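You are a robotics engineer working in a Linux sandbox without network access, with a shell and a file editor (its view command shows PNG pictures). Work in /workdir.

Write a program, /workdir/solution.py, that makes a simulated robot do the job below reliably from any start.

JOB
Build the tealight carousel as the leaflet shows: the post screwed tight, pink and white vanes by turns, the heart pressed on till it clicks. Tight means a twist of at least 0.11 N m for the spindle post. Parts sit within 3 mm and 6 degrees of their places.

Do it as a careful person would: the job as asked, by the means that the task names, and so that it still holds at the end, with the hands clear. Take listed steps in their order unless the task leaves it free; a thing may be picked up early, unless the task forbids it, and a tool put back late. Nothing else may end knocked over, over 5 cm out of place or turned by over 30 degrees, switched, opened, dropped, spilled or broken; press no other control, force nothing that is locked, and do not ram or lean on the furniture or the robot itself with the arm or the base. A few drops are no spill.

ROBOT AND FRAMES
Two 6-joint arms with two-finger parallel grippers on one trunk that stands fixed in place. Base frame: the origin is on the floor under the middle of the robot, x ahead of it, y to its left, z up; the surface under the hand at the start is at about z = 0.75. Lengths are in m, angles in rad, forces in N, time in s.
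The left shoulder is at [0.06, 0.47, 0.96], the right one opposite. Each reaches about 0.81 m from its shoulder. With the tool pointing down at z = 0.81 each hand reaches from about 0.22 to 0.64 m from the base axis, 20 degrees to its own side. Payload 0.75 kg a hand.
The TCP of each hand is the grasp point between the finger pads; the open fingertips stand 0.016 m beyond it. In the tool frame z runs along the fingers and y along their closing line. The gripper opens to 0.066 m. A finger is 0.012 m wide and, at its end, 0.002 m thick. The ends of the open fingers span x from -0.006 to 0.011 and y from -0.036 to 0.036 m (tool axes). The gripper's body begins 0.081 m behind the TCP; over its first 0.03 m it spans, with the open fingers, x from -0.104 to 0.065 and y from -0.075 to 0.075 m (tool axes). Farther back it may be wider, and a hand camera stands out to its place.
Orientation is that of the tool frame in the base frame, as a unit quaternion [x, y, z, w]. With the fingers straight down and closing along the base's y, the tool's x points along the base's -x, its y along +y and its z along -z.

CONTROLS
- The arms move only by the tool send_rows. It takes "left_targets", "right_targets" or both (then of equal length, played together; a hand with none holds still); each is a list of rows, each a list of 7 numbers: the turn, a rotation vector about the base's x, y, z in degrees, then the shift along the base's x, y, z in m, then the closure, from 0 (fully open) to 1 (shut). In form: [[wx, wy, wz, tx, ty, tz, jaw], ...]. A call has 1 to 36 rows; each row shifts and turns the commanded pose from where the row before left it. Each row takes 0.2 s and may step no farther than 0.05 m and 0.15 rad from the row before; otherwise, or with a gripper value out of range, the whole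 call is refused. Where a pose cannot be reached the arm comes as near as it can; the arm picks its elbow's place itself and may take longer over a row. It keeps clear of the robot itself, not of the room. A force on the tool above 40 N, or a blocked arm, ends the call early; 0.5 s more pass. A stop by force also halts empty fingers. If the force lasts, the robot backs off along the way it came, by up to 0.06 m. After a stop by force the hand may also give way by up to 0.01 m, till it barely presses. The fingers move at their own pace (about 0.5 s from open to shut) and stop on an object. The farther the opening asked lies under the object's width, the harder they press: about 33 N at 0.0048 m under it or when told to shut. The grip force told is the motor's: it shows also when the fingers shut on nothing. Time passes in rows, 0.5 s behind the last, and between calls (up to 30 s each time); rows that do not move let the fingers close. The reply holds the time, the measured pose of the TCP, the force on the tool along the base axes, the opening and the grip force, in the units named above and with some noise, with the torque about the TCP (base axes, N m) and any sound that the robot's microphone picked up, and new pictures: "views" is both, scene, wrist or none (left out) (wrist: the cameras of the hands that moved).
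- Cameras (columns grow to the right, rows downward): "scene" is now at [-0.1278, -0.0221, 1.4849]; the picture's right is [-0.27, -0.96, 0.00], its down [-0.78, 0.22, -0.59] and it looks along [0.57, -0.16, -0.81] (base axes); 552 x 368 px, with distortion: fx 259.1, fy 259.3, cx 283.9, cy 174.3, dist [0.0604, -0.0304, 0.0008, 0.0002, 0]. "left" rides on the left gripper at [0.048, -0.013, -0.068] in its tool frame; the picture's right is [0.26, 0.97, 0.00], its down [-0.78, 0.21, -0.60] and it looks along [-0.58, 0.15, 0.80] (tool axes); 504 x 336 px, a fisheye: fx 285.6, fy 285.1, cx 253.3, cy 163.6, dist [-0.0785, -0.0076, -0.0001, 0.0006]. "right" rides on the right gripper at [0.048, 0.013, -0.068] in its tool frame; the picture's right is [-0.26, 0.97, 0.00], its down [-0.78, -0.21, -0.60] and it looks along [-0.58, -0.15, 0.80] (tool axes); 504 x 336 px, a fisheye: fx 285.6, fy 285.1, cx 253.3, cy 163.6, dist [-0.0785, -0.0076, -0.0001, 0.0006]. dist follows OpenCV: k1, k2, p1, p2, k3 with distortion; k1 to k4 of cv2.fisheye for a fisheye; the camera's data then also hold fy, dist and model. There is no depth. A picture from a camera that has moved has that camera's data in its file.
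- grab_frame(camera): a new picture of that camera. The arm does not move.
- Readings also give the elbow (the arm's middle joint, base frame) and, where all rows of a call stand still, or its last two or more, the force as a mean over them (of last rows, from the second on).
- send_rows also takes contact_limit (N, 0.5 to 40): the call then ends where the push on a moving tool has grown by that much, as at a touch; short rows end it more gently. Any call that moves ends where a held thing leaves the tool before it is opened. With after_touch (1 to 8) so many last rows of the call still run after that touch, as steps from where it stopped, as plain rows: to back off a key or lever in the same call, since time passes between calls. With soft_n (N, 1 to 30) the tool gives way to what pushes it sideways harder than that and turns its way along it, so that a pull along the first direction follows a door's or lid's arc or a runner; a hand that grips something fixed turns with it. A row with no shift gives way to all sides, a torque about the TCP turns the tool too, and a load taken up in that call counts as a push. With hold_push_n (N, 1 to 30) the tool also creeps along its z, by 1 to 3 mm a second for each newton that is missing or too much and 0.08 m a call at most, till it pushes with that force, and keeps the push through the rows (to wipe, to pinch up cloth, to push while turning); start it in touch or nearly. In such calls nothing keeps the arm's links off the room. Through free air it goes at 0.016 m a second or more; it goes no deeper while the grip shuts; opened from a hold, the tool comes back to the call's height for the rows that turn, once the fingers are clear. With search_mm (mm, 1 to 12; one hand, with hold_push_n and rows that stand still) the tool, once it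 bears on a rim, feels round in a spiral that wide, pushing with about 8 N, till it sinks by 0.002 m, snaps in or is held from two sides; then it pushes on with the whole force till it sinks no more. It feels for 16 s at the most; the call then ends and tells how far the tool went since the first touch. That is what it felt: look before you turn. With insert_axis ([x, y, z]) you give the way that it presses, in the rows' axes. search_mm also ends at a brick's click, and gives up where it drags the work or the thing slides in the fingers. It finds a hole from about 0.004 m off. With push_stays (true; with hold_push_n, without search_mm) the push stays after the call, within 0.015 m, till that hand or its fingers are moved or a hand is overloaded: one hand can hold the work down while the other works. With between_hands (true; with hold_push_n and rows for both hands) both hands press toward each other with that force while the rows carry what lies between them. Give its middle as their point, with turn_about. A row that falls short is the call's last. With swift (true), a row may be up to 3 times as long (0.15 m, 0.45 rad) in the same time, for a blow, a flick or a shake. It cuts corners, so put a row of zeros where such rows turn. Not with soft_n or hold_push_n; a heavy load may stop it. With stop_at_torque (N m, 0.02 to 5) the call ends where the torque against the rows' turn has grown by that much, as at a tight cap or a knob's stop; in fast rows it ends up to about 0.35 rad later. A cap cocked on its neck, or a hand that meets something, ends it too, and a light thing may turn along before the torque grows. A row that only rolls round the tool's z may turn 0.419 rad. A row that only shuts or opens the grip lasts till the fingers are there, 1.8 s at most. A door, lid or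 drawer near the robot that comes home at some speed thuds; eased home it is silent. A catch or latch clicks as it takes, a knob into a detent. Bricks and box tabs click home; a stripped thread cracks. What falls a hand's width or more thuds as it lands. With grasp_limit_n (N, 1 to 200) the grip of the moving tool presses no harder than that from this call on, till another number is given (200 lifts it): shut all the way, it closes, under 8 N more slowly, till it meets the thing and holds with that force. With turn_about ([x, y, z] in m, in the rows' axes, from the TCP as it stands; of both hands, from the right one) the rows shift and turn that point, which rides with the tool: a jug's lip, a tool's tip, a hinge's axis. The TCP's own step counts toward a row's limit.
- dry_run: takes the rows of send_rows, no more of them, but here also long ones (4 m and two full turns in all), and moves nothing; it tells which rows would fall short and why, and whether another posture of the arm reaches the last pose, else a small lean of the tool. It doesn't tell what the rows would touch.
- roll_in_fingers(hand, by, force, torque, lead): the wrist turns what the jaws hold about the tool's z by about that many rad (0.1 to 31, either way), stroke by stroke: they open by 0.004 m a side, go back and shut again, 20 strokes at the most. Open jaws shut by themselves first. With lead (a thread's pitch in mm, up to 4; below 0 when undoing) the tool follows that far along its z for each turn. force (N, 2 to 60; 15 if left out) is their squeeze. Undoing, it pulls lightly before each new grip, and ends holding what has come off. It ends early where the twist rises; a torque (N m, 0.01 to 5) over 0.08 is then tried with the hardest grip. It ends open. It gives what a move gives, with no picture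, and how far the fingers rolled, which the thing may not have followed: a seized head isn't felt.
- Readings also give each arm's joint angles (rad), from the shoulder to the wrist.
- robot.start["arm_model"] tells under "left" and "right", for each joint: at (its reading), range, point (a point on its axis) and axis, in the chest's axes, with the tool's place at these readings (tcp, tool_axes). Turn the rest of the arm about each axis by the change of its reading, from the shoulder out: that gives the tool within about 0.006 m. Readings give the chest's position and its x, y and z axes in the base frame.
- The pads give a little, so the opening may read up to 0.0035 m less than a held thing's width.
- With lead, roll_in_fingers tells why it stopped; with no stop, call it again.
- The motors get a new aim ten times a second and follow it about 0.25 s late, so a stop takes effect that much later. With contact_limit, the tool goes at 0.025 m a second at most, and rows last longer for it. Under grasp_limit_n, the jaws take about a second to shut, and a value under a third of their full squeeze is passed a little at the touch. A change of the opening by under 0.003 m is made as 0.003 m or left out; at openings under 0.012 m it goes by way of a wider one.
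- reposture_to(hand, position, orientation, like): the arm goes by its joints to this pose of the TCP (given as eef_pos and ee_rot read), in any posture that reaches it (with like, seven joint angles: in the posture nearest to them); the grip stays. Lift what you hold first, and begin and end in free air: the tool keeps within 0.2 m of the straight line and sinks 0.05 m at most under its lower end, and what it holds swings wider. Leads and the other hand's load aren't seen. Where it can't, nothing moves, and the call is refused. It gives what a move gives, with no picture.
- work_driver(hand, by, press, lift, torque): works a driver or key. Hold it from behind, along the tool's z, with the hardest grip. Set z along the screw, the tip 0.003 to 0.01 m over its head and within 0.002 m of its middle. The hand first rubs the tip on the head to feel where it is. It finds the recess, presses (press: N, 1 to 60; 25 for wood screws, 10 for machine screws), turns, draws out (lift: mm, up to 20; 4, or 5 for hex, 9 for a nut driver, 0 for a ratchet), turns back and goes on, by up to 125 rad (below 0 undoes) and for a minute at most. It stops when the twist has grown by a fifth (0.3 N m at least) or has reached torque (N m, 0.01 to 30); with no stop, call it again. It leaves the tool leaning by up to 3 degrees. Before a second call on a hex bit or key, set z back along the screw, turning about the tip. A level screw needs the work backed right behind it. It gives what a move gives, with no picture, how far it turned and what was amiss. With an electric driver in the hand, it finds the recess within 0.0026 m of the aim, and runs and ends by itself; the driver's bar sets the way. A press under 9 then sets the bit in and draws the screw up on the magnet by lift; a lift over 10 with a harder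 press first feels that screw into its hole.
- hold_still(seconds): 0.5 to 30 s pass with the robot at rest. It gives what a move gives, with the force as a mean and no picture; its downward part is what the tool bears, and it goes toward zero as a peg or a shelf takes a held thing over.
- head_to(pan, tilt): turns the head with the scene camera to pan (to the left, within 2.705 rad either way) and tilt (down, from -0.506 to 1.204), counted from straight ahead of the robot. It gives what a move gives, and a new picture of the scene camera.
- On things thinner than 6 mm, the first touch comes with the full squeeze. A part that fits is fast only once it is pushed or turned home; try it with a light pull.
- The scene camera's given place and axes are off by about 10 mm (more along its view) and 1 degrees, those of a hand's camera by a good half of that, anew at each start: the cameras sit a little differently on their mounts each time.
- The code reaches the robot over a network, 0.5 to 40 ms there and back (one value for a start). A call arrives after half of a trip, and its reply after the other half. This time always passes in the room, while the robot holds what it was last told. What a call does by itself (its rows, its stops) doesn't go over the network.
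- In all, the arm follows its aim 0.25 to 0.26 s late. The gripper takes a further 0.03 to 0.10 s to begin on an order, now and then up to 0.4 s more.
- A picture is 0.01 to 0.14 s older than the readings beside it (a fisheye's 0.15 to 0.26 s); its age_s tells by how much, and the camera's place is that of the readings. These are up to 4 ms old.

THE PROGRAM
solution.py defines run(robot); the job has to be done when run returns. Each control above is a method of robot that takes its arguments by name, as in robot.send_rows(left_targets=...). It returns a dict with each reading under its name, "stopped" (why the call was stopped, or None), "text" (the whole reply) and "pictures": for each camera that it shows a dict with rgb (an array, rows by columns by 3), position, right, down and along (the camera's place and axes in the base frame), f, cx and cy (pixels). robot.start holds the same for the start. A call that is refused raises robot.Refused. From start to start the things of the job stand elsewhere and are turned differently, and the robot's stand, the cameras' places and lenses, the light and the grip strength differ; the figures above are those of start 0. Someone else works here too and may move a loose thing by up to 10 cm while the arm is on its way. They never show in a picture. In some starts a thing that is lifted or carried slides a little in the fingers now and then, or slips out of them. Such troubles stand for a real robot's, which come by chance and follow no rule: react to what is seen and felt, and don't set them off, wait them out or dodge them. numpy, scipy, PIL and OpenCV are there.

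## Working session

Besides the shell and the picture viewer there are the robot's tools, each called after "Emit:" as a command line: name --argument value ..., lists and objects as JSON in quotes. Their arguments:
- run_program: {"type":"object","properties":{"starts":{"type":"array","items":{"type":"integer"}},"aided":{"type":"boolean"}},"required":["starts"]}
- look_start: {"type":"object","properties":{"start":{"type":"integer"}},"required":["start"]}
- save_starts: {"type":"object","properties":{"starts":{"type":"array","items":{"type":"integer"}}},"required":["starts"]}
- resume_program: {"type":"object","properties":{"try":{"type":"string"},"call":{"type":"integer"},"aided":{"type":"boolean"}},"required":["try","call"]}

Start 0 reads:
time: 0.0
left_eef_pos: [0.3525, 0.0022, 0.9679]
left_ee_rot: [0.003, 1.0, 0.011, -0.006]
left_ft_force: [0.6, 0.1, 0.1]
left_wrist_torque: [0.01, 0.01, 0.0]
left_finger_gap: 0.0659
left_gripper_force: 0.0
left_joint angles: [1.012, 0.824, 0.0, 0.59, 0.0, 1.754, 1.005]
left_elbow: [0.1981, 0.249, 1.12]
right_eef_pos: [0.4489, -0.3986, 1.0448]
right_ee_rot: [-0.001, 1.0, -0.002, -0.011]
right_ft_force: [0.7, 0.6, 0.0]
right_wrist_torque: [0.03, 0.01, 0.0]
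right_finger_gap: 0.0659
right_gripper_force: 0.0
right_joint angles: [0.182, 0.136, 0.0, 1.449, 0.0, 1.578, 0.18]
right_elbow: [0.1582, -0.452, 1.2491]
chest position: [0.0, -0.0001, 0.9601]
chest axes: [[1.0, 0.0, 0.0], [0.0, 1.0, 0.0], [0.0, 0.0, 1.0]]
head pan, tilt: [-0.272, 0.939]
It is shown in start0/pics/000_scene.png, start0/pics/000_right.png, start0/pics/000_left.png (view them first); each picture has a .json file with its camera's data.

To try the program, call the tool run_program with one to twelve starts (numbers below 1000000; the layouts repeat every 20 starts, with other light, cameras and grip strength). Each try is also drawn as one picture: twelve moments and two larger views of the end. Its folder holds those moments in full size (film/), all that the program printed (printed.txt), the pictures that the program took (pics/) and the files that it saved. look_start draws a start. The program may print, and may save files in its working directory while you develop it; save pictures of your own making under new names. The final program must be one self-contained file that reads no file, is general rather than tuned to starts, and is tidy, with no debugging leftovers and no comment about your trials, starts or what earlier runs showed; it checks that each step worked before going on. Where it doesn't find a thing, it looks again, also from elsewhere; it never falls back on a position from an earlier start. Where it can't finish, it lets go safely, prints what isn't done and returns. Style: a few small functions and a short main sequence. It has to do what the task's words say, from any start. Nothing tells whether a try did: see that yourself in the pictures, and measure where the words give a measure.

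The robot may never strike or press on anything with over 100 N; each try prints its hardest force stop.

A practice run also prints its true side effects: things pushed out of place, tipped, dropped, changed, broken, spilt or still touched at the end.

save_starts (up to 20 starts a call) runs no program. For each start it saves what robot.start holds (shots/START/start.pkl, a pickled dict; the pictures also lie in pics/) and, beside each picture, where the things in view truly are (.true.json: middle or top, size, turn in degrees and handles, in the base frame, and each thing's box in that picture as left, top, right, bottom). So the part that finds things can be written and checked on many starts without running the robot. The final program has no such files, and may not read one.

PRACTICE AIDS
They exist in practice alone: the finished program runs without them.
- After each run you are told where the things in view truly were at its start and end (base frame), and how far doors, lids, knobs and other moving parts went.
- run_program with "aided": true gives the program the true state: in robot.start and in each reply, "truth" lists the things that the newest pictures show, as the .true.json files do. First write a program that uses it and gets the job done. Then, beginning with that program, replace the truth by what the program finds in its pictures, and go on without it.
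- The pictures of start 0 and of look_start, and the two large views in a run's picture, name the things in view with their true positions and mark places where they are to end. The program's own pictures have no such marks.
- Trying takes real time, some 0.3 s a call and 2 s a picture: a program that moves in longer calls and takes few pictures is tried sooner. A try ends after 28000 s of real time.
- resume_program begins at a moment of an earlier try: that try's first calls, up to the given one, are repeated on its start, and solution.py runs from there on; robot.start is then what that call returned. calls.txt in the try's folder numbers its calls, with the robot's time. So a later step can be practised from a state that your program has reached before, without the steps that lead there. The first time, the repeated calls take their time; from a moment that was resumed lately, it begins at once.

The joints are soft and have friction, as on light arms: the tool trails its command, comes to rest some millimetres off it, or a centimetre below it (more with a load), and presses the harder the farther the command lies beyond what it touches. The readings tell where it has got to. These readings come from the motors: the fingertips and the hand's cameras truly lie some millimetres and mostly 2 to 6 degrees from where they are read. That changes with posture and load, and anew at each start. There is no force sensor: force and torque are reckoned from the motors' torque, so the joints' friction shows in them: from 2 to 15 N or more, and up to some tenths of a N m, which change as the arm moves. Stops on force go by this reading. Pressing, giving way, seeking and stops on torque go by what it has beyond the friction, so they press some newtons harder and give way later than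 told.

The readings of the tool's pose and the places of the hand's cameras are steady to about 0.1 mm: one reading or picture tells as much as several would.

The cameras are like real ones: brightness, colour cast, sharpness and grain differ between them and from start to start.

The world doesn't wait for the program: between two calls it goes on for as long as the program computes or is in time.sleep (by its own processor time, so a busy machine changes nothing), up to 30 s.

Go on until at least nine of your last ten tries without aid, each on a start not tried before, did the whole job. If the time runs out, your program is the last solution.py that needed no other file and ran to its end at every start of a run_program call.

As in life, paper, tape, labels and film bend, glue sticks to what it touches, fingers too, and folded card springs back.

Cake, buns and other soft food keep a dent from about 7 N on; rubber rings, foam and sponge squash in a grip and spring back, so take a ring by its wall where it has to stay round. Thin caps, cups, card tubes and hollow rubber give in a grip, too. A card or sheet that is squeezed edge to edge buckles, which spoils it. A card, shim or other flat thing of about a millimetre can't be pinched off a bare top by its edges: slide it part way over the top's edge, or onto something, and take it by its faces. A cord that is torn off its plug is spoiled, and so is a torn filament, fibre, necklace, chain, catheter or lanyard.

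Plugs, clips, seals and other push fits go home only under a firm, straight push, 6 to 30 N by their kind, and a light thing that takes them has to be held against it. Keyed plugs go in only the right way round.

```bash
cd /workdir; ls -laR . | head -50; cat start0/pics/*.json
```

```text
.:
total 16
drwxr-xr-x  4 agent agent 4096 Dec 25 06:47 .
drwxr-xr-x 22 root  root  4096 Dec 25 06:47 ..
drwxr-xr-x  2 agent agent 4096 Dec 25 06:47 pics
drwxr-xr-x  3 agent agent 4096 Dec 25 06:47 start0

./pics:
total 8
drwxr-xr-x 2 agent agent 4096 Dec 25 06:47 .
drwxr-xr-x 4 agent agent 4096 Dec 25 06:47 ..

./start0:
total 12
drwxr-xr-x 3 agent agent 4096 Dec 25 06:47 .
drwxr-xr-x 4 agent agent 4096 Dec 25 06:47 ..
drwxr-xr-x 2 agent agent 4096 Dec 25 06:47 pics

./start0/pics:
total 780
drwxr-xr-x 2 agent agent   4096 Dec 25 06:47 .
drwxr-xr-x 3 agent agent   4096 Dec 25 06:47 ..
-rw-r--r-- 1 agent agent    276 Jan  1  1970 000_left.json
-rw-r--r-- 1 agent agent 249241 Jan  1  1970 000_left.png
-rw-r--r-- 1 agent agent    277 Jan  1  1970 000_right.json
-rw-r--r-- 1 agent agent 233434 Jan  1  1970 000_right.png
-rw-r--r-- 1 agent agent    279 Jan  1  1970 000_scene.json
-rw-r--r-- 1 agent agent 292348 Jan  1  1970 000_scene.png
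{"position": [0.3062, -0.0117, 1.036], "right": [-0.2505, 0.9678, 0.0239], "down": [0.7846, 0.1885, 0.5908], "along": [0.5672, 0.1668, -0.8065], "f": 285.6, "cx": 253.3, "cy": 163.6, "fy": 285.1, "dist": [-0.0785, -0.0076, -0.0001, 0.0006], "model": "fisheye", "age_s": 0.176}{"position": [0.4031, -0.3862, 1.1128], "right": [0.2543, 0.9671, -0.0089], "down": [0.7893, -0.2021, 0.5798], "along": [0.559, -0.1544, -0.8147], "f": 285.6, "cx": 253.3, "cy": 163.6, "fy": 285.1, "dist": [-0.0785, -0.0076, -0.0001, 0.0006], "model": "fisheye", "age_s": 0.23}{"position": [-0.1278, -0.0221, 1.4849], "right": [-0.2685, -0.9633, 0.0], "down": [-0.7775, 0.2167, -0.5904], "along": [0.5687, -0.1585, -0.8071], "f": 259.1, "cx": 283.9, "cy": 174.3, "fy": 259.3, "dist": [0.0604, -0.0304, 0.0008, 0.0002, 0], "model": "radial", "age_s": 0.046}
```

View /workdir/start0/pics/000_scene.png

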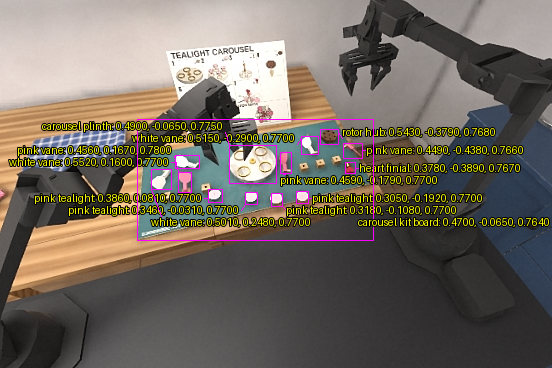

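View /workdir/start0/pics/000_right.png

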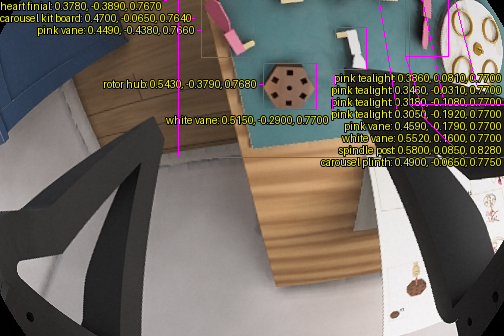

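View /workdir/start0/pics/000_left.png

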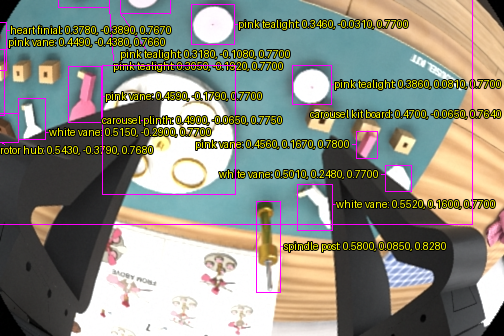

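Emit:
save_starts --starts '[0,1,2,3,4,5,6,7,8,9,10,11,12,13,14,15,16,17,18,19]'

```text
shots/0: start.pkl, pics/000_scene.true.json, pics/000_right.true.json, pics/000_left.true.json
shots/1: start.pkl, pics/000_scene.true.json, pics/000_right.true.json, pics/000_left.true.json
shots/2: start.pkl, pics/000_scene.true.json, pics/000_right.true.json, pics/000_left.true.json
shots/3: start.pkl, pics/000_scene.true.json, pics/000_right.true.json, pics/000_left.true.json
shots/4: start.pkl, pics/000_scene.true.json, pics/000_right.true.json, pics/000_left.true.json
shots/5: start.pkl, pics/000_scene.true.json, pics/000_right.true.json, pics/000_left.true.json
shots/6: start.pkl, pics/000_scene.true.json, pics/000_right.true.json, pics/000_left.true.json
shots/7: start.pkl, pics/000_scene.true.json, pics/000_right.true.json, pics/000_left.true.json
shots/8: start.pkl, pics/000_scene.true.json, pics/000_right.true.json, pics/000_left.true.json
shots/9: start.pkl, pics/000_scene.true.json, pics/000_right.true.json, pics/000_left.true.json
shots/10: start.pkl, pics/000_scene.true.json, pics/000_right.true.json, pics/000_left.true.json
shots/11: start.pkl, pics/000_scene.true.json, pics/000_right.true.json, pics/000_left.true.json
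shots/12: start.pkl, pics/000_scene.true.json, pics/000_right.true.json, pics/000_left.true.json
shots/13: start.pkl, pics/000_scene.true.json, pics/000_right.true.json, pics/000_left.true.json
shots/14: start.pkl, pics/000_scene.true.json, pics/000_right.true.json, pics/000_left.true.json
shots/15: start.pkl, pics/000_scene.true.json, pics/000_right.true.json, pics/000_left.true.json
shots/16: start.pkl, pics/000_scene.true.json, pics/000_right.true.json, pics/000_left.true.json
shots/17: start.pkl, pics/000_scene.true.json, pics/000_right.true.json, pics/000_left.true.json
shots/18: start.pkl, pics/000_scene.true.json, pics/000_right.true.json, pics/000_left.true.json
shots/19: start.pkl, pics/000_scene.true.json, pics/000_right.true.json, pics/000_left.true.json
```

Emit:
look_start --start 1

```text
time: 0.0
left_eef_pos: [0.2774, 0.0833, 1.0556]
left_ee_rot: [0.001, 1.0, 0.01, -0.006]
left_ft_force: [-0.8, -0.2, 0.3]
left_wrist_torque: [0.01, 0.02, 0.0]
left_finger_gap: 0.0661
left_gripper_force: 0.1
left_joint angles: [1.058, 0.316, 0.0, 1.161, 0.002, 1.689, 1.054]
left_elbow: [0.1331, 0.34, 1.227]
right_eef_pos: [0.3516, -0.2249, 1.0037]
right_ee_rot: [-0.002, 1.0, -0.007, -0.008]
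right_ft_force: [-0.1, 0.6, -0.1]
right_wrist_torque: [0.01, 0.03, 0.01]
right_finger_gap: 0.0661
right_gripper_force: 0.1
right_joint angles: [0.698, 0.099, 0.0, 1.635, 0.0, 1.428, 0.695]
right_elbow: [0.1281, -0.4131, 1.2531]
chest position: [0.0, -0.0002, 0.96]
chest axes: [[1.0, 0.0, 0.0], [0.0, 1.0, 0.0], [0.0, 0.0, 1.0]]
head pan, tilt: [0.075, 0.948]
pictures: runs/002_start1/pics/000_scene.png, runs/002_start1/pics/000_right.png, runs/002_start1/pics/000_left.png
```

```bash
cd /workdir; ls -R shots/0 runs; cat shots/0/pics/000_scene.true.json; python3 -c "
import pickle
s=pickle.load(open('shots/0/start.pkl','rb'))
for k,v in s.items():
    if k!='pictures': print(k, v)
for c,p in s['pictures'].items(): print(c,{k:(v if k!='rgb' else v.shape) for k,v in p.items()})
"; nproc; free -g; python3 -c "import cv2,scipy,numpy;print(cv2.__version__,scipy.__version__,numpy.__version__)"; pip list 2>/dev/null
```

```text
runs:
002_start1

runs/002_start1:
pics

runs/002_start1/pics:
000_left.json
000_left.png
000_right.json
000_right.png
000_scene.json
000_scene.png

shots/0:
pics
start.pkl

shots/0/pics:
000_left.json
000_left.png
000_left.true.json
000_right.json
000_right.png
000_right.true.json
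000_scene.json
000_scene.png
000_scene.true.json
{"time_s": 0.0, "things": [{"name": "pink tealight", "centre": [0.386, 0.081, 0.77], "size": [0.038, 0.038, 0.023], "yaw": -117.0, "tilt": 0, "foot_top_z": [0.759, 0.782], "box": [208, 189, 222, 202]}, {"name": "pink tealight", "centre": [0.346, -0.031, 0.77], "size": [0.038, 0.038, 0.023], "yaw": -105.0, "tilt": 0, "foot_top_z": [0.759, 0.782], "box": [245, 192, 257, 204]}, {"name": "pink tealight", "centre": [0.318, -0.108, 0.77], "size": [0.038, 0.038, 0.023], "yaw": -34.0, "tilt": 0, "foot_top_z": [0.759, 0.782], "box": [271, 193, 282, 206]}, {"name": "pink tealight", "centre": [0.305, -0.192, 0.77], "size": [0.038, 0.038, 0.023], "yaw": 0.0, "tilt": 0, "foot_top_z": [0.759, 0.782], "box": [296, 191, 308, 203]}, {"name": "rotor hub", "centre": [0.543, -0.379, 0.768], "size": [0.057, 0.066, 0.018], "yaw": -10.0, "tilt": 0, "foot_top_z": [0.759, 0.777], "box": [320, 129, 338, 144]}, {"name": "pink vane", "centre": [0.459, -0.179, 0.77], "size": [0.08, 0.037, 0.031], "yaw": -10.0, "tilt": 75, "foot_top_z": [0.744, 0.796], "box": [280, 152, 291, 173]}, {"name": "white vane", "centre": [0.552, 0.16, 0.77], "size": [0.08, 0.037, 0.031], "yaw": 55.0, "tilt": 75, "foot_top_z": [0.744, 0.796], "box": [175, 155, 199, 168]}, {"name": "pink vane", "centre": [0.456, 0.167, 0.78], "size": [0.08, 0.037, 0.031], "yaw": 0.0, "tilt": 2, "foot_top_z": [0.763, 0.797], "box": [178, 172, 191, 192]}, {"name": "white vane", "centre": [0.515, -0.29, 0.77], "size": [0.08, 0.037, 0.031], "yaw": 7.0, "tilt": 75, "foot_top_z": [0.744, 0.796], "box": [301, 136, 318, 154]}, {"name": "pink vane", "centre": [0.449, -0.438, 0.766], "size": [0.08, 0.037, 0.031], "yaw": -162.0, "tilt": 83, "foot_top_z": [0.744, 0.788], "box": [343, 143, 362, 158]}, {"name":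 "white vane", "centre": [0.501, 0.248, 0.77], "size": [0.08, 0.037, 0.031], "yaw": 149.0, "tilt": 75, "foot_top_z": [0.744, 0.796], "box": [151, 169, 171, 189]}, {"name": "spindle post", "centre": [0.58, 0.085, 0.828], "size": [0.025, 0.025, 0.138], "yaw": -90.0, "tilt": 0, "foot_top_z": [0.759, 0.897]}, {"name": "heart finial", "centre": [0.378, -0.389, 0.767], "size": [0.03, 0.016, 0.042], "yaw": -99.0, "tilt": 95, "foot_top_z": [0.757, 0.776], "box": [345, 162, 355, 173]}, {"name": "carousel kit board", "centre": [0.47, -0.065, 0.764], "size": [0.76, 0.34, 0.029], "yaw": -90.0, "tilt": 0, "foot_top_z": [0.75, 0.779], "box": [137, 119, 373, 240]}, {"name": "carousel plinth", "centre": [0.49, -0.065, 0.775], "size": [0.168, 0.168, 0.033], "yaw": -90.0, "tilt": 0, "foot_top_z": [0.759, 0.792], "box": [229, 145, 276, 183]}]}stopped None
text time: 0.0
left_eef_pos: [0.3525, 0.0022, 0.9679]
left_ee_rot: [0.003, 1.0, 0.011, -0.006]
left_ft_force: [0.6, 0.1, 0.1]
left_wrist_torque: [0.01, 0.01, 0.0]
left_finger_gap: 0.0659
left_gripper_force: 0.0
left_joint angles: [1.012, 0.824, 0.0, 0.59, 0.0, 1.754, 1.005]
left_elbow: [0.1981, 0.249, 1.12]
right_eef_pos: [0.4489, -0.3986, 1.0448]
right_ee_rot: [-0.001, 1.0, -0.002, -0.011]
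right_ft_force: [0.7, 0.6, 0.0]
right_wrist_torque: [0.03, 0.01, 0.0]
right_finger_gap: 0.0659
right_gripper_force: 0.0
right_joint angles: [0.182, 0.136, 0.0, 1.449, 0.0, 1.578, 0.18]
right_elbow: [0.1582, -0.452, 1.2491]
chest position: [0.0, -0.0001, 0.9601]
chest axes: [[1.0, 0.0, 0.0], [0.0, 1.0, 0.0], [0.0, 0.0, 1.0]]
head pan, tilt: [-0.272, 0.939]
time 0.0
left_eef_pos [0.3525, 0.0022, 0.9679]
left_ee_rot [0.003, 1.0, 0.011, -0.006]
left_ft_force [0.6, 0.1, 0.1]
left_wrist_torque [0.01, 0.01, 0.0]
left_finger_gap 0.0659
left_gripper_force 0.0
left_joint angles [1.012, 0.824, 0.0, 0.59, 0.0, 1.754, 1.005]
left_elbow [0.1981, 0.249, 1.12]
right_eef_pos [0.4489, -0.3986, 1.0448]
right_ee_rot [-0.001, 1.0, -0.002, -0.011]
right_ft_force [0.7, 0.6, 0.0]
right_wrist_torque [0.03, 0.01, 0.0]
right_finger_gap 0.0659
right_gripper_force 0.0
right_joint angles [0.182, 0.136, 0.0, 1.449, 0.0, 1.578, 0.18]
right_elbow [0.1582, -0.452, 1.2491]
chest position [0.0, -0.0001, 0.9601]
chest axes [[1.0, 0.0, 0.0], [0.0, 1.0, 0.0], [0.0, 0.0, 1.0]]
head pan, tilt [-0.272, 0.939]
arm_model {'left': {'at': [1.01229, 0.82327, 0.0, 0.58957, 0.00017, 1.75371, 1.00566], 'range': [[-3.05433, 3.05433], [-1.81514, 1.22173], [0.0, 0.0], [0.03491, 3.10669], [-3.05433, 3.05433], [-1.8326, 2.19911], [-3.05433, 3.05433]], 'point': [[0.06, 0.47, -0.0481], [0.06, 0.47, 0.0], [0.06, 0.47, 0.0], [0.1981, 0.2491, 0.1603], [0.3027, 0.0816, 0.1918], [0.3551, -0.0021, 0.2075], [0.3537, 0.0001, 0.1028]], 'axis': [[0.0, 0.0, -1.0], [0.848, 0.53, 0.0], [0.0, 0.0, 0.0], [0.848, 0.53, 0.0], [-0.5234, 0.8374, -0.1574], [0.848, 0.53, -0.0001], [0.0133, -0.0211, 0.9997]], 'slides': [False, False, False, False, False, False, False], 'tcp': [0.3525, 0.0021, 0.0078], 'tool_axes': [[-0.9999, 0.0057, 0.0127], [0.006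, 0.9998, 0.021], [-0.0125, 0.0211, -0.9997]]}, 'right': {'at': [0.18169, 0.13683, 0.0, 1.44897, 0.0, 1.57865, 0.17925], 'range': [[-3.05433, 3.05433], [-1.81514, 1.22173], [0.0, 0.0], [0.03491, 3.10669], [-3.05433, 3.05433], [-1.8326, 2.19911], [-3.05433, 3.05433]], 'point': [[0.06, -0.47, -0.048], [0.06, -0.47, 0.0], [0.06, -0.47, 0.0], [0.1583, -0.4519, 0.2891], [0.3549, -0.4158, 0.2861], [0.4533, -0.3977, 0.2846], [0.4509, -0.3982, 0.1798]], 'axis': [[0.0, 0.0, 1.0], [-0.1807, 0.9835, 0.0], [0.0, 0.0, 0.0], [-0.1807, 0.9835, 0.0], [0.9834, 0.1807, -0.0151], [-0.1807, 0.9835, 0.0001], [-0.0225, -0.0041, -0.9997]], 'slides': [False, False, False, False, False, False, False], 'tcp': [0.4489, -0.3986, 0.0849], 'tool_axes': [[-0.9998, -0.0016, 0.0217], [-0.0017, 1.0, -0.004], [-0.0217, -0.0041, -0.9998]]}}
scene {'position': array([-0.1278, -0.0221,  1.4849]), 'right': array([-0.2685, -0.9633,  0.    ]), 'down': array([-0.7775,  0.2167, -0.5904]), 'along': array([ 0.5687, -0.1585, -0.8071]), 'f': 259.1, 'cx': 283.9, 'cy': 174.3, 'fy': 259.3, 'dist': array([ 0.0604, -0.0304,  0.0008,  0.0002,  0.    ]), 'model': 'radial', 'age_s': 0.046, 'rgb': (368, 552, 3)}
right {'position': array([ 0.4031, -0.3862,  1.1128]), 'right': array([ 0.2543,  0.9671, -0.0089]), 'down': array([ 0.7893, -0.2021,  0.5798]), 'along': array([ 0.559 , -0.1544, -0.8147]), 'f': 285.6, 'cx': 253.3, 'cy': 163.6, 'fy': 285.1, 'dist': array([-0.0785, -0.0076, -0.0001,  0.0006]), 'model': 'fisheye', 'age_s': 0.23, 'rgb': (336, 504, 3)}
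left {'position': array([ 0.3062, -0.0117,  1.036 ]), 'right': array([-0.2505,  0.9678,  0.0239]), 'down': array([0.7846, 0.1885, 0.5908]), 'along': array([ 0.5672,  0.1668, -0.8065]), 'f': 285.6, 'cx': 253.3, 'cy': 163.6, 'fy': 285.1, 'dist': array([-0.0785, -0.0076, -0.0001,  0.0006]), 'model': 'fisheye', 'age_s': 0.176, 'rgb': (336, 504, 3)}
2
               total        used        free      shared  buff/cache   available
Mem:               3           0           3           0           0           3
Swap:              0           0           0
4.12.0 1.16.1 2.3.5
```

View /workdir/runs/002_start1/pics/000_scene.png

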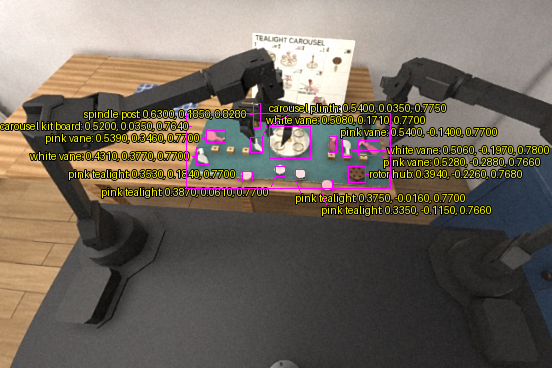

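```bash
cd /workdir; mkdir -p v; python3 -c "
import cv2
im=cv2.imread('shots/0/pics/000_scene.png')
cv2.imwrite('v/a.png',cv2.resize(im[30:250,120:390],None,fx=5,fy=5,interpolation=cv2.INTER_CUBIC))
im=cv2.imread('shots/0/pics/000_left.png')
cv2.imwrite('v/b.png',cv2.resize(im,None,fx=3,fy=3,interpolation=cv2.INTER_CUBIC))
"
python3 - <<'E'
import json
for s in range(20):
    d={}
    for c in ['scene','left','right']:
        for t in json.load(open(f'/workdir/shots/{s}/pics/000_{c}.true.json'))['things']:
            d[(t['name'],tuple(t['centre']))]=t
    print('---',s)
    for k,t in sorted(d.items()):
        print('  ',t['name'],t['centre'],t['yaw'],t['tilt'],t['foot_top_z'] if 'board' in k[0] else '') if s<4 or 'board' in k[0] or 'post' in k[0] or 'plinth' in k[0] else None
E
```

```text
--- 0
   carousel kit board [0.47, -0.065, 0.764] -90.0 0 [0.75, 0.779]
   carousel plinth [0.49, -0.065, 0.775] -90.0 0 
   heart finial [0.378, -0.389, 0.767] -99.0 95 
   pink tealight [0.305, -0.192, 0.77] 0.0 0 
   pink tealight [0.318, -0.108, 0.77] -34.0 0 
   pink tealight [0.346, -0.031, 0.77] -105.0 0 
   pink tealight [0.386, 0.081, 0.77] -117.0 0 
   pink vane [0.449, -0.438, 0.766] -162.0 83 
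   pink vane [0.456, 0.167, 0.78] 0.0 2 
   pink vane [0.459, -0.179, 0.77] -10.0 75 
   rotor hub [0.543, -0.379, 0.768] -10.0 0 
   spindle post [0.58, 0.085, 0.828] -90.0 0 
   white vane [0.501, 0.248, 0.77] 149.0 75 
   white vane [0.515, -0.29, 0.77] 7.0 75 
   white vane [0.552, 0.16, 0.77] 55.0 75 
--- 1
   carousel kit board [0.52, 0.035, 0.764] -90.0 0 [0.75, 0.779]
   carousel plinth [0.54, 0.035, 0.775] -90.0 0 
   heart finial [0.665, -0.281, 0.767] 36.0 95 
   pink tealight [0.335, -0.115, 0.766] -76.0 18 
   pink tealight [0.353, 0.184, 0.77] -138.0 0 
   pink tealight [0.375, -0.016, 0.77] 121.0 0 
   pink tealight [0.387, 0.061, 0.77] -32.0 0 
   pink vane [0.528, -0.288, 0.766] -132.0 40 
   pink vane [0.539, 0.346, 0.77] 68.0 75 
   pink vane [0.54, -0.14, 0.77] 167.0 75 
   rotor hub [0.394, -0.226, 0.768] -92.0 0 
   spindle post [0.63, 0.185, 0.828] -90.0 0 
   white vane [0.431, 0.377, 0.77] -156.0 75 
   white vane [0.506, -0.197, 0.78] 0.0 2 
   white vane [0.508, 0.171, 0.77] -157.0 75 
--- 2
   carousel kit board [0.47, 0.035, 0.764] -90.0 0 [0.75, 0.779]
   carousel plinth [0.49, 0.035, 0.775] -90.0 0 
   heart finial [0.328, -0.07, 0.767] -169.0 95 
   pink tealight [0.308, -0.006, 0.77] -117.0 0 
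   pink tealight [0.321, 0.097, 0.77] 47.0 0 
   pink tealight [0.334, -0.153, 0.77] 81.0 0 
   pink tealight [0.386, 0.167, 0.77] 127.0 0 
   pink vane [0.417, 0.296, 0.769] -169.0 9 
   pink vane [0.448, -0.106, 0.77] 151.0 75 
   pink vane [0.524, -0.292, 0.77] -119.0 75 
   rotor hub [0.646, -0.256, 0.767] 55.0 15 
   spindle post [0.58, 0.185, 0.828] -90.0 0 
   white vane [0.456, -0.197, 0.78] 0.0 2 
   white vane [0.478, 0.155, 0.77] 169.0 75 
   white vane [0.554, 0.342, 0.77] -139.0 75 
--- 3
   carousel kit board [0.52, -0.015, 0.764] -90.0 0 [0.75, 0.779]
   carousel plinth [0.54, -0.015, 0.775] -90.0 0 
   heart finial [0.428, -0.183, 0.767] 176.0 95 
   pink tealight [0.341, -0.093, 0.768] 79.0 23 
   pink tealight [0.351, -0.152, 0.77] -108.0 0 
   pink tealight [0.357, 0.12, 0.77] 18.0 0 
   pink tealight [0.402, 0.058, 0.77] 22.0 0 
   pink vane [0.488, -0.367, 0.77] -168.0 75 
   pink vane [0.513, 0.235, 0.77] -36.0 75 
   pink vane [0.573, -0.143, 0.77] -33.0 75 
   rotor hub [0.605, -0.346, 0.768] -105.0 0 
   spindle post [0.63, 0.135, 0.828] -90.0 0 
   white vane [0.506, -0.247, 0.78] 0.0 2 
   white vane [0.552, 0.143, 0.77] -26.0 75 
   white vane [0.603, 0.29, 0.77] -94.0 75 
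--- 4
   carousel kit board [0.47, 0.085, 0.764] -90.0 0 [0.75, 0.779]
   carousel plinth [0.49, 0.085, 0.775] -90.0 0 
   spindle post [0.58, 0.235, 0.828] -90.0 0 
--- 5
   carousel kit board [0.47, 0.035, 0.764] -90.0 0 [0.75, 0.779]
   carousel plinth [0.49, 0.035, 0.775] -90.0 0 
   spindle post [0.58, 0.185, 0.828] -90.0 0 
--- 6
   carousel kit board [0.47, 0.035, 0.764] -90.0 0 [0.75, 0.779]
   carousel plinth [0.49, 0.035, 0.775] -90.0 0 
   spindle post [0.58, 0.185, 0.828] -90.0 0 
--- 7
   carousel kit board [0.52, -0.015, 0.764] -90.0 0 [0.75, 0.779]
   carousel plinth [0.54, -0.015, 0.775] -90.0 0 
   spindle post [0.63, 0.135, 0.828] -90.0 0 
--- 8
   carousel kit board [0.52, -0.065, 0.764] -90.0 0 [0.75, 0.779]
   carousel plinth [0.54, -0.065, 0.775] -90.0 0 
   spindle post [0.63, 0.085, 0.828] -90.0 0 
--- 9
   carousel kit board [0.47, 0.085, 0.764] -90.0 0 [0.75, 0.779]
   carousel plinth [0.49, 0.085, 0.775] -90.0 0 
   spindle post [0.58, 0.235, 0.828] -90.0 0 
--- 10
   carousel kit board [0.47, 0.035, 0.764] -90.0 0 [0.75, 0.779]
   carousel plinth [0.49, 0.035, 0.775] -90.0 0 
   spindle post [0.58, 0.185, 0.828] -90.0 0 
--- 11
   carousel kit board [0.47, -0.015, 0.764] -90.0 0 [0.75, 0.779]
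   carousel plinth [0.49, -0.015, 0.775] -90.0 0 
   spindle post [0.58, 0.135, 0.828] -90.0 0 
--- 12
   carousel kit board [0.47, -0.065, 0.764] -90.0 0 [0.75, 0.779]
   carousel plinth [0.49, -0.065, 0.775] -90.0 0 
   spindle post [0.58, 0.085, 0.828] -90.0 0 
--- 13
   carousel kit board [0.52, -0.015, 0.764] -90.0 0 [0.75, 0.779]
   carousel plinth [0.54, -0.015, 0.775] -90.0 0 
   spindle post [0.63, 0.135, 0.828] -90.0 0 
--- 14
   carousel kit board [0.47, -0.015, 0.764] -90.0 0 [0.75, 0.779]
   carousel plinth [0.49, -0.015, 0.775] -90.0 0 
   spindle post [0.58, 0.135, 0.828] -90.0 0 
--- 15
   carousel kit board [0.52, 0.035, 0.764] -90.0 0 [0.75, 0.779]
   carousel plinth [0.54, 0.035, 0.775] -90.0 0 
   spindle post [0.63, 0.185, 0.828] -90.0 0 
--- 16
   carousel kit board [0.47, 0.085, 0.764] -90.0 0 [0.75, 0.779]
   carousel plinth [0.49, 0.085, 0.775] -90.0 0 
   spindle post [0.58, 0.235, 0.828] -90.0 0 
--- 17
   carousel kit board [0.47, 0.085, 0.764] -90.0 0 [0.75, 0.779]
   carousel plinth [0.49, 0.085, 0.775] -90.0 0 
   spindle post [0.58, 0.235, 0.828] -90.0 0 
--- 18
   carousel kit board [0.47, -0.015, 0.764] -90.0 0 [0.75, 0.779]
   carousel plinth [0.49, -0.015, 0.775] -90.0 0 
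   spindle post [0.58, 0.135, 0.828] -90.0 0 
--- 19
   carousel kit board [0.47, 0.035, 0.764] -90.0 0 [0.75, 0.779]
   carousel plinth [0.49, 0.035, 0.775] -90.0 0 
   spindle post [0.58, 0.185, 0.828] -90.0 0 
```

View /workdir/v/a.png

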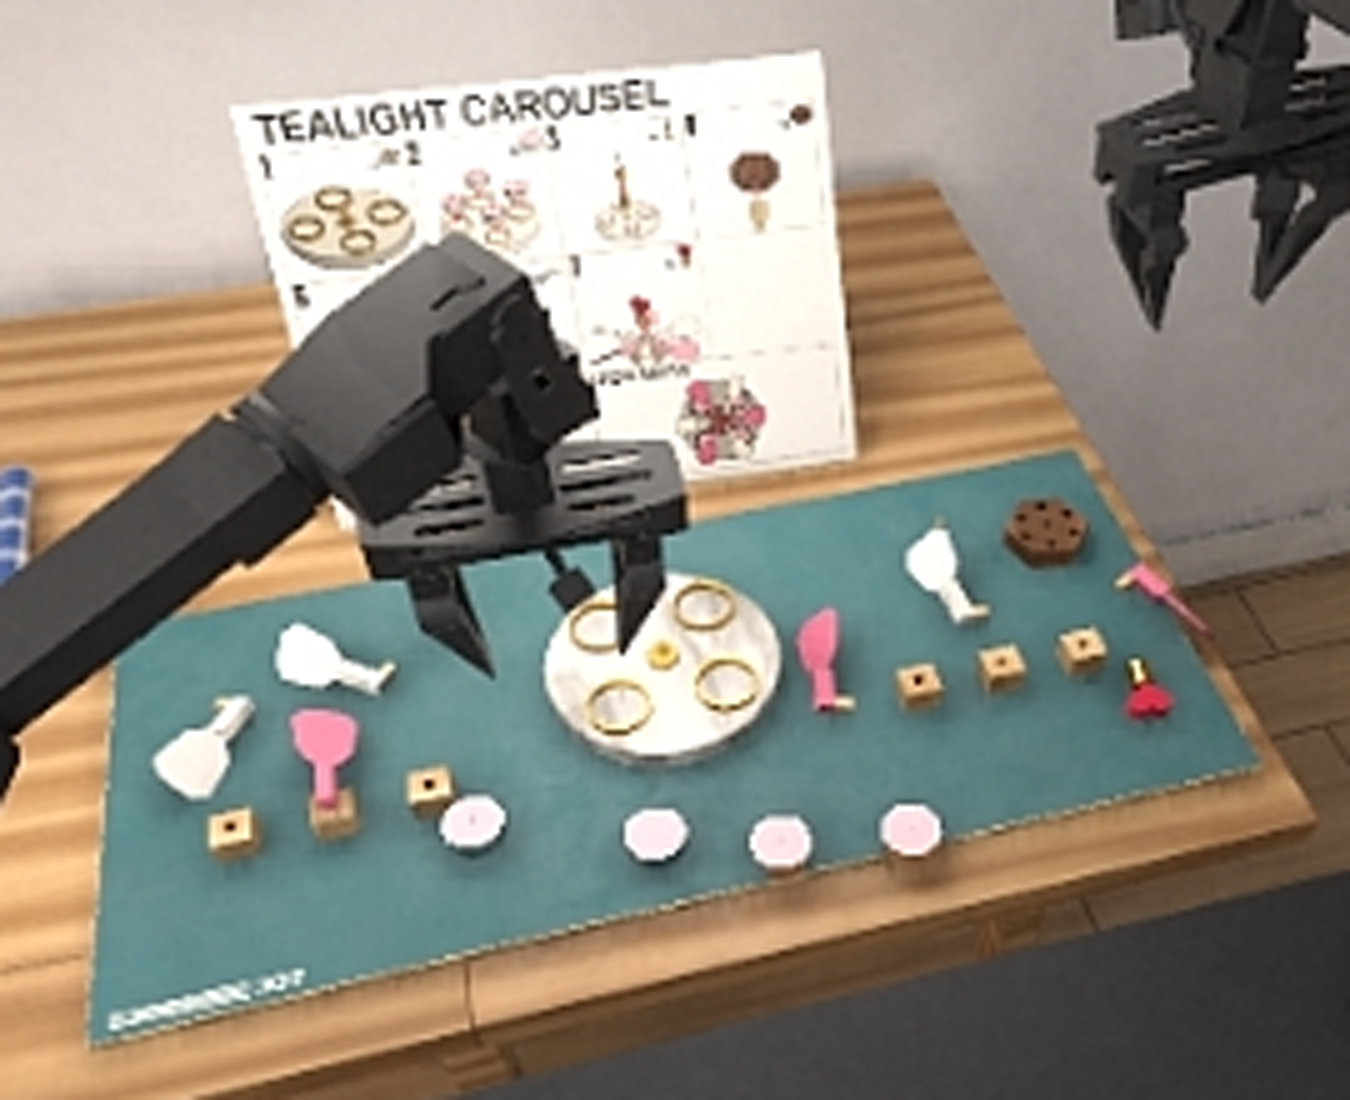

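View /workdir/v/b.png

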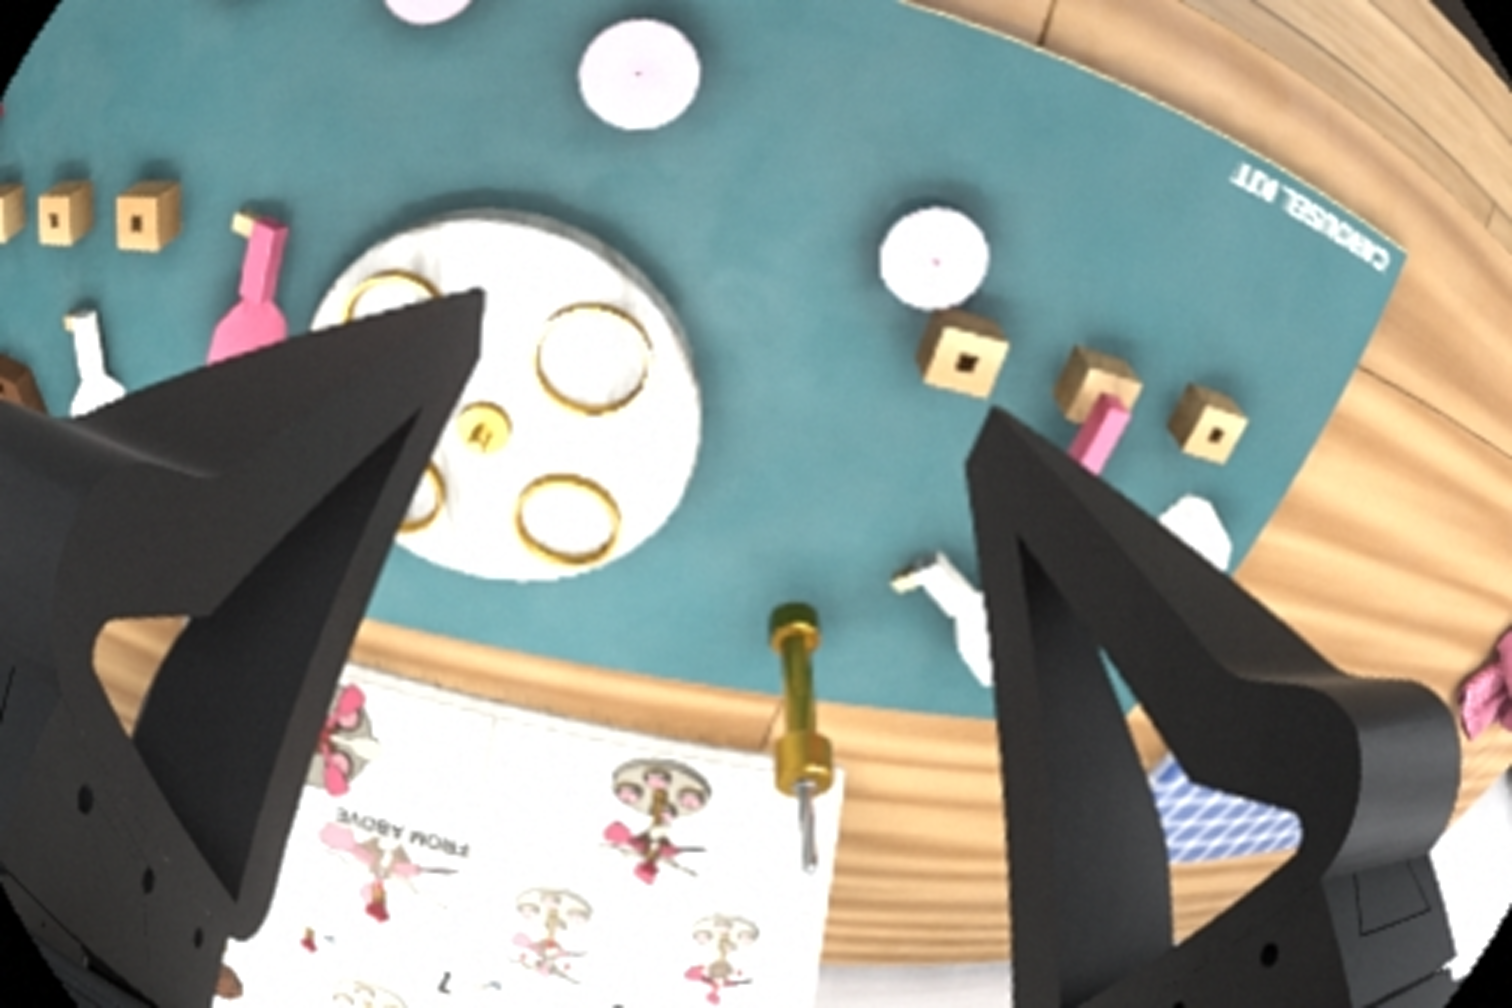

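```bash
cd /workdir; python3 -c "
import cv2,numpy as np
for part in range(2):
  ims=[]
  for s in range(part*10,part*10+10):
    im=cv2.imread(f'shots/{s}/pics/000_scene.png')
    im=cv2.resize(im[20:260,110:450],None,fx=1.5,fy=1.5,interpolation=cv2.INTER_CUBIC)
    cv2.putText(im,str(s),(5,25),0,0.9,(0,255,255),2)
    ims.append(im)
  ims+= [ims[0]*0]*2
  cv2.imwrite(f'v/m{part}.png',np.vstack([np.hstack(ims[i*3:i*3+3]) for i in range(4)]))
"
python3 - <<'E'
import json
for s in range(20):
    d={}
    for c in ['scene','left','right']:
        for t in json.load(open(f'/workdir/shots/{s}/pics/000_{c}.true.json'))['things']:
            d[(t['name'],tuple(t['centre']))]=t
    b=[t for t in d.values() if 'plinth' in t['name']][0]['centre']
    out=[]
    for k,t in sorted(d.items()):
        if 'board' in k[0] or 'post' in k[0] or 'plinth' in k[0]: continue
        n=''.join(w[0] for w in t['name'].split())
        out.append(f"{n}({(t['centre'][0]-b[0])*1000:.0f},{(t['centre'][1]-b[1])*1000:.0f},{t['centre'][2]*1000:.0f}|{t['yaw']:.0f},{t['tilt']})")
    print(s,b[:2],' '.join(out))
E
```

```text
0 [0.49, -0.065] hf(-112,-324,767|-99,95) pt(-185,-127,770|0,0) pt(-172,-43,770|-34,0) pt(-144,34,770|-105,0) pt(-104,146,770|-117,0) pv(-41,-373,766|-162,83) pv(-34,232,780|0,2) pv(-31,-114,770|-10,75) rh(53,-314,768|-10,0) wv(11,313,770|149,75) wv(25,-225,770|7,75) wv(62,225,770|55,75)
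1 [0.54, 0.035] hf(125,-316,767|36,95) pt(-205,-150,766|-76,18) pt(-187,149,770|-138,0) pt(-165,-51,770|121,0) pt(-153,26,770|-32,0) pv(-12,-323,766|-132,40) pv(-1,311,770|68,75) pv(0,-175,770|167,75) rh(-146,-261,768|-92,0) wv(-109,342,770|-156,75) wv(-34,-232,780|0,2) wv(-32,136,770|-157,75)
2 [0.49, 0.035] hf(-162,-105,767|-169,95) pt(-182,-41,770|-117,0) pt(-169,62,770|47,0) pt(-156,-188,770|81,0) pt(-104,132,770|127,0) pv(-73,261,769|-169,9) pv(-42,-141,770|151,75) pv(34,-327,770|-119,75) rh(156,-291,767|55,15) wv(-34,-232,780|0,2) wv(-12,120,770|169,75) wv(64,307,770|-139,75)
3 [0.54, -0.015] hf(-112,-168,767|176,95) pt(-199,-78,768|79,23) pt(-189,-137,770|-108,0) pt(-183,135,770|18,0) pt(-138,73,770|22,0) pv(-52,-352,770|-168,75) pv(-27,250,770|-36,75) pv(33,-128,770|-33,75) rh(65,-331,768|-105,0) wv(-34,-232,780|0,2) wv(12,158,770|-26,75) wv(63,305,770|-94,75)
4 [0.49, 0.085] hf(-137,-213,767|-156,95) pt(-181,-48,770|23,0) pt(-177,-117,770|-48,0) pt(-157,67,770|-169,0) pt(-156,150,770|-172,0) pv(-115,-333,766|55,40) pv(-31,238,775|164,28) pv(3,-148,770|37,75) rh(67,-303,768|-90,0) wv(-34,-232,780|0,2) wv(21,150,770|-158,75) wv(84,252,770|-75,75)
5 [0.49, 0.035] hf(-23,-142,767|-94,95) pt(-181,-161,770|-156,0) pt(-173,-20,770|-30,0) pt(-151,119,770|87,0) pt(-140,45,770|-90,0) pv(-115,-298,770|-112,75) pv(-34,232,780|0,2) pv(47,-159,770|-5,75) rh(80,-329,768|-153,0) wv(-53,144,770|8,75) wv(-34,-232,780|0,2) wv(67,287,770|-165,75)
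6 [0.49, 0.035] hf(133,75,767|38,95) pt(-161,-27,770|30,0) pt(-160,40,770|123,0) pt(-131,-104,770|23,0) pt(-130,130,770|-49,0) pv(-20,-138,770|-172,75) pv(-9,-326,770|86,75) pv(61,274,770|85,75) rh(90,-336,768|-13,0) wv(-88,198,770|8,9) wv(-34,-232,780|0,2) wv(-22,325,770|-48,75)
7 [0.54, -0.015] hf(-115,-249,767|114,95) pt(-146,-82,770|113,0) pt(-125,-161,770|-60,0) pt(-124,19,770|-76,0) pt(-122,147,770|-114,0) pv(-34,-170,780|0,2) pv(-34,232,780|0,2) pv(6,-353,764|-114,38) rh(100,-174,768|-146,0) wv(-39,123,770|-173,75) wv(-34,-232,780|0,2) wv(15,357,764|117,26)
8 [0.54, -0.065] hf(23,-122,767|84,95) pt(-206,-20,766|-61,17) pt(-203,67,767|177,19) pt(-163,-133,770|-168,0) pt(-129,90,770|-55,0) pv(-82,-324,766|-161,40) pv(-34,-170,780|0,2) pv(27,257,770|-172,75) rh(155,-307,767|-113,16) wv(10,191,770|-35,75) wv(25,364,763|32,50) wv(41,-241,766|-95,40)
9 [0.49, 0.085] hf(109,-334,767|25,95) pt(-173,-152,770|-89,0) pt(-152,-72,770|79,0) pt(-140,45,770|-90,0) pt(-122,108,770|-169,0) pv(-86,-304,775|-34,27) pv(-36,248,766|-43,40) pv(-34,-170,780|0,2) rh(54,-150,768|-9,0) wv(-34,-232,780|0,2) wv(-34,170,780|0,2) wv(-8,395,761|-32,75)
10 [0.49, 0.035] hf(132,-232,767|-69,95) pt(-169,-182,770|171,0) pt(-141,119,770|-52,0) pt(-140,45,770|-90,0) pt(-134,-73,770|-54,0) pv(-34,-170,780|0,2) pv(-34,232,780|0,2) pv(59,-356,770|162,75) rh(86,-160,768|-57,0) wv(-44,-322,770|-114,75) wv(-34,170,780|0,2) wv(18,315,770|74,75)
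11 [0.49, -0.015] hf(38,-272,767|28,95) pt(-203,66,767|155,19) pt(-177,-23,770|101,0) pt(-156,-207,770|84,0) pt(-140,45,770|-90,0) pv(-95,-344,770|42,75) pv(-63,-116,770|19,75) pv(-34,232,780|0,2) rh(62,-164,768|-40,0) wv(-90,321,770|179,75) wv(-69,-251,778|-26,27) wv(-25,140,770|-149,75)
12 [0.49, -0.065] cl(271,3,883|-92,0) hf(-141,-285,767|167,95) pt(-196,-98,769|141,30) pt(-171,45,770|57,0) pt(-154,140,770|42,0) pt(-129,-189,770|-69,0) pv(-46,-373,764|-17,17) pv(-34,-170,780|0,2) pv(-34,232,780|0,2) rh(62,-155,768|172,0) wv(-23,322,770|66,75) wv(-11,143,770|-81,75) wv(12,-233,770|-4,75)
13 [0.54, -0.015] hf(37,-265,767|-13,95) pt(-206,-44,766|-124,17) pt(-203,-183,767|155,19) pt(-200,134,767|-4,22) pt(-164,51,770|-68,0) pv(-131,212,770|-164,75) pv(-123,-317,770|115,75) pv(-34,-170,780|0,2) rh(58,-359,768|-53,0) wv(-131,-210,770|105,75) wv(-47,144,766|4,40) wv(21,274,770|-91,75)
14 [0.49, -0.015] hf(134,-141,767|-35,95) pt(-200,95,767|-172,22) pt(-198,-59,768|50,25) pt(-140,135,770|-90,0) pt(-109,-130,770|83,0) pv(-34,232,780|0,2) pv(-13,-322,766|93,40) pv(-11,-116,770|1,75) rh(146,-315,768|-70,0) wv(17,-234,766|-24,40) wv(25,152,770|73,75) wv(64,310,770|-23,75)
15 [0.54, 0.035] hf(-144,-184,767|-60,95) pt(-204,-121,766|-18,18) pt(-159,33,770|126,0) pt(-142,-75,770|174,0) pt(-140,135,770|-90,0) pv(-34,-170,780|0,2) pv(-34,232,780|0,2) pv(11,-307,770|55,75) rh(90,-150,768|-90,0) wv(-34,-232,780|0,2) wv(-34,170,780|0,2) wv(51,310,770|-119,75)
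16 [0.49, 0.085] hf(113,36,767|30,95) pt(-199,-151,768|-62,23) pt(-170,77,770|-49,0) pt(-167,150,770|-117,0) pt(-166,-73,770|56,0) pv(-127,-265,770|87,75) pv(-34,-170,780|0,2) pv(-34,232,780|0,2) rh(130,-330,768|-134,0) wv(-34,-232,780|0,2) wv(-34,170,780|0,2) wv(49,306,770|108,75)
17 [0.49, 0.085] hf(123,28,767|114,95) pt(-197,-117,768|71,27) pt(-188,-56,770|5,0) pt(-140,45,770|-90,0) pt(-131,100,770|73,0) pv(-34,-294,780|0,2) pv(-34,-170,780|0,2) pv(10,232,770|175,75) rh(82,-179,768|-87,0) wv(-63,-226,776|175,28) wv(-53,371,761|98,35) wv(-34,157,775|142,27)
18 [0.49, -0.015] hf(26,-111,767|148,95) pt(-203,-155,767|-12,19) pt(-201,152,767|178,21) pt(-143,63,770|-91,0) pt(-124,-82,770|-129,0) pv(-34,-170,780|0,2) pv(-34,232,780|0,2) pv(38,-336,766|-95,40) rh(-161,-252,768|-5,0) wv(-57,374,761|-40,34) wv(-34,-232,780|0,2) wv(-7,145,770|-159,75)
19 [0.49, 0.035] hf(-174,-179,767|18,95) pt(-203,152,767|-88,19) pt(-202,-62,767|-4,20) pt(-151,57,770|-67,0) pt(-140,-45,770|-90,0) pv(-95,-323,765|-98,32) pv(-46,-150,770|-26,75) pv(-34,232,780|0,2) rh(90,-150,768|-90,0) wv(-80,333,771|-167,170) wv(-34,-232,780|0,2) wv(24,154,770|-25,75)
```

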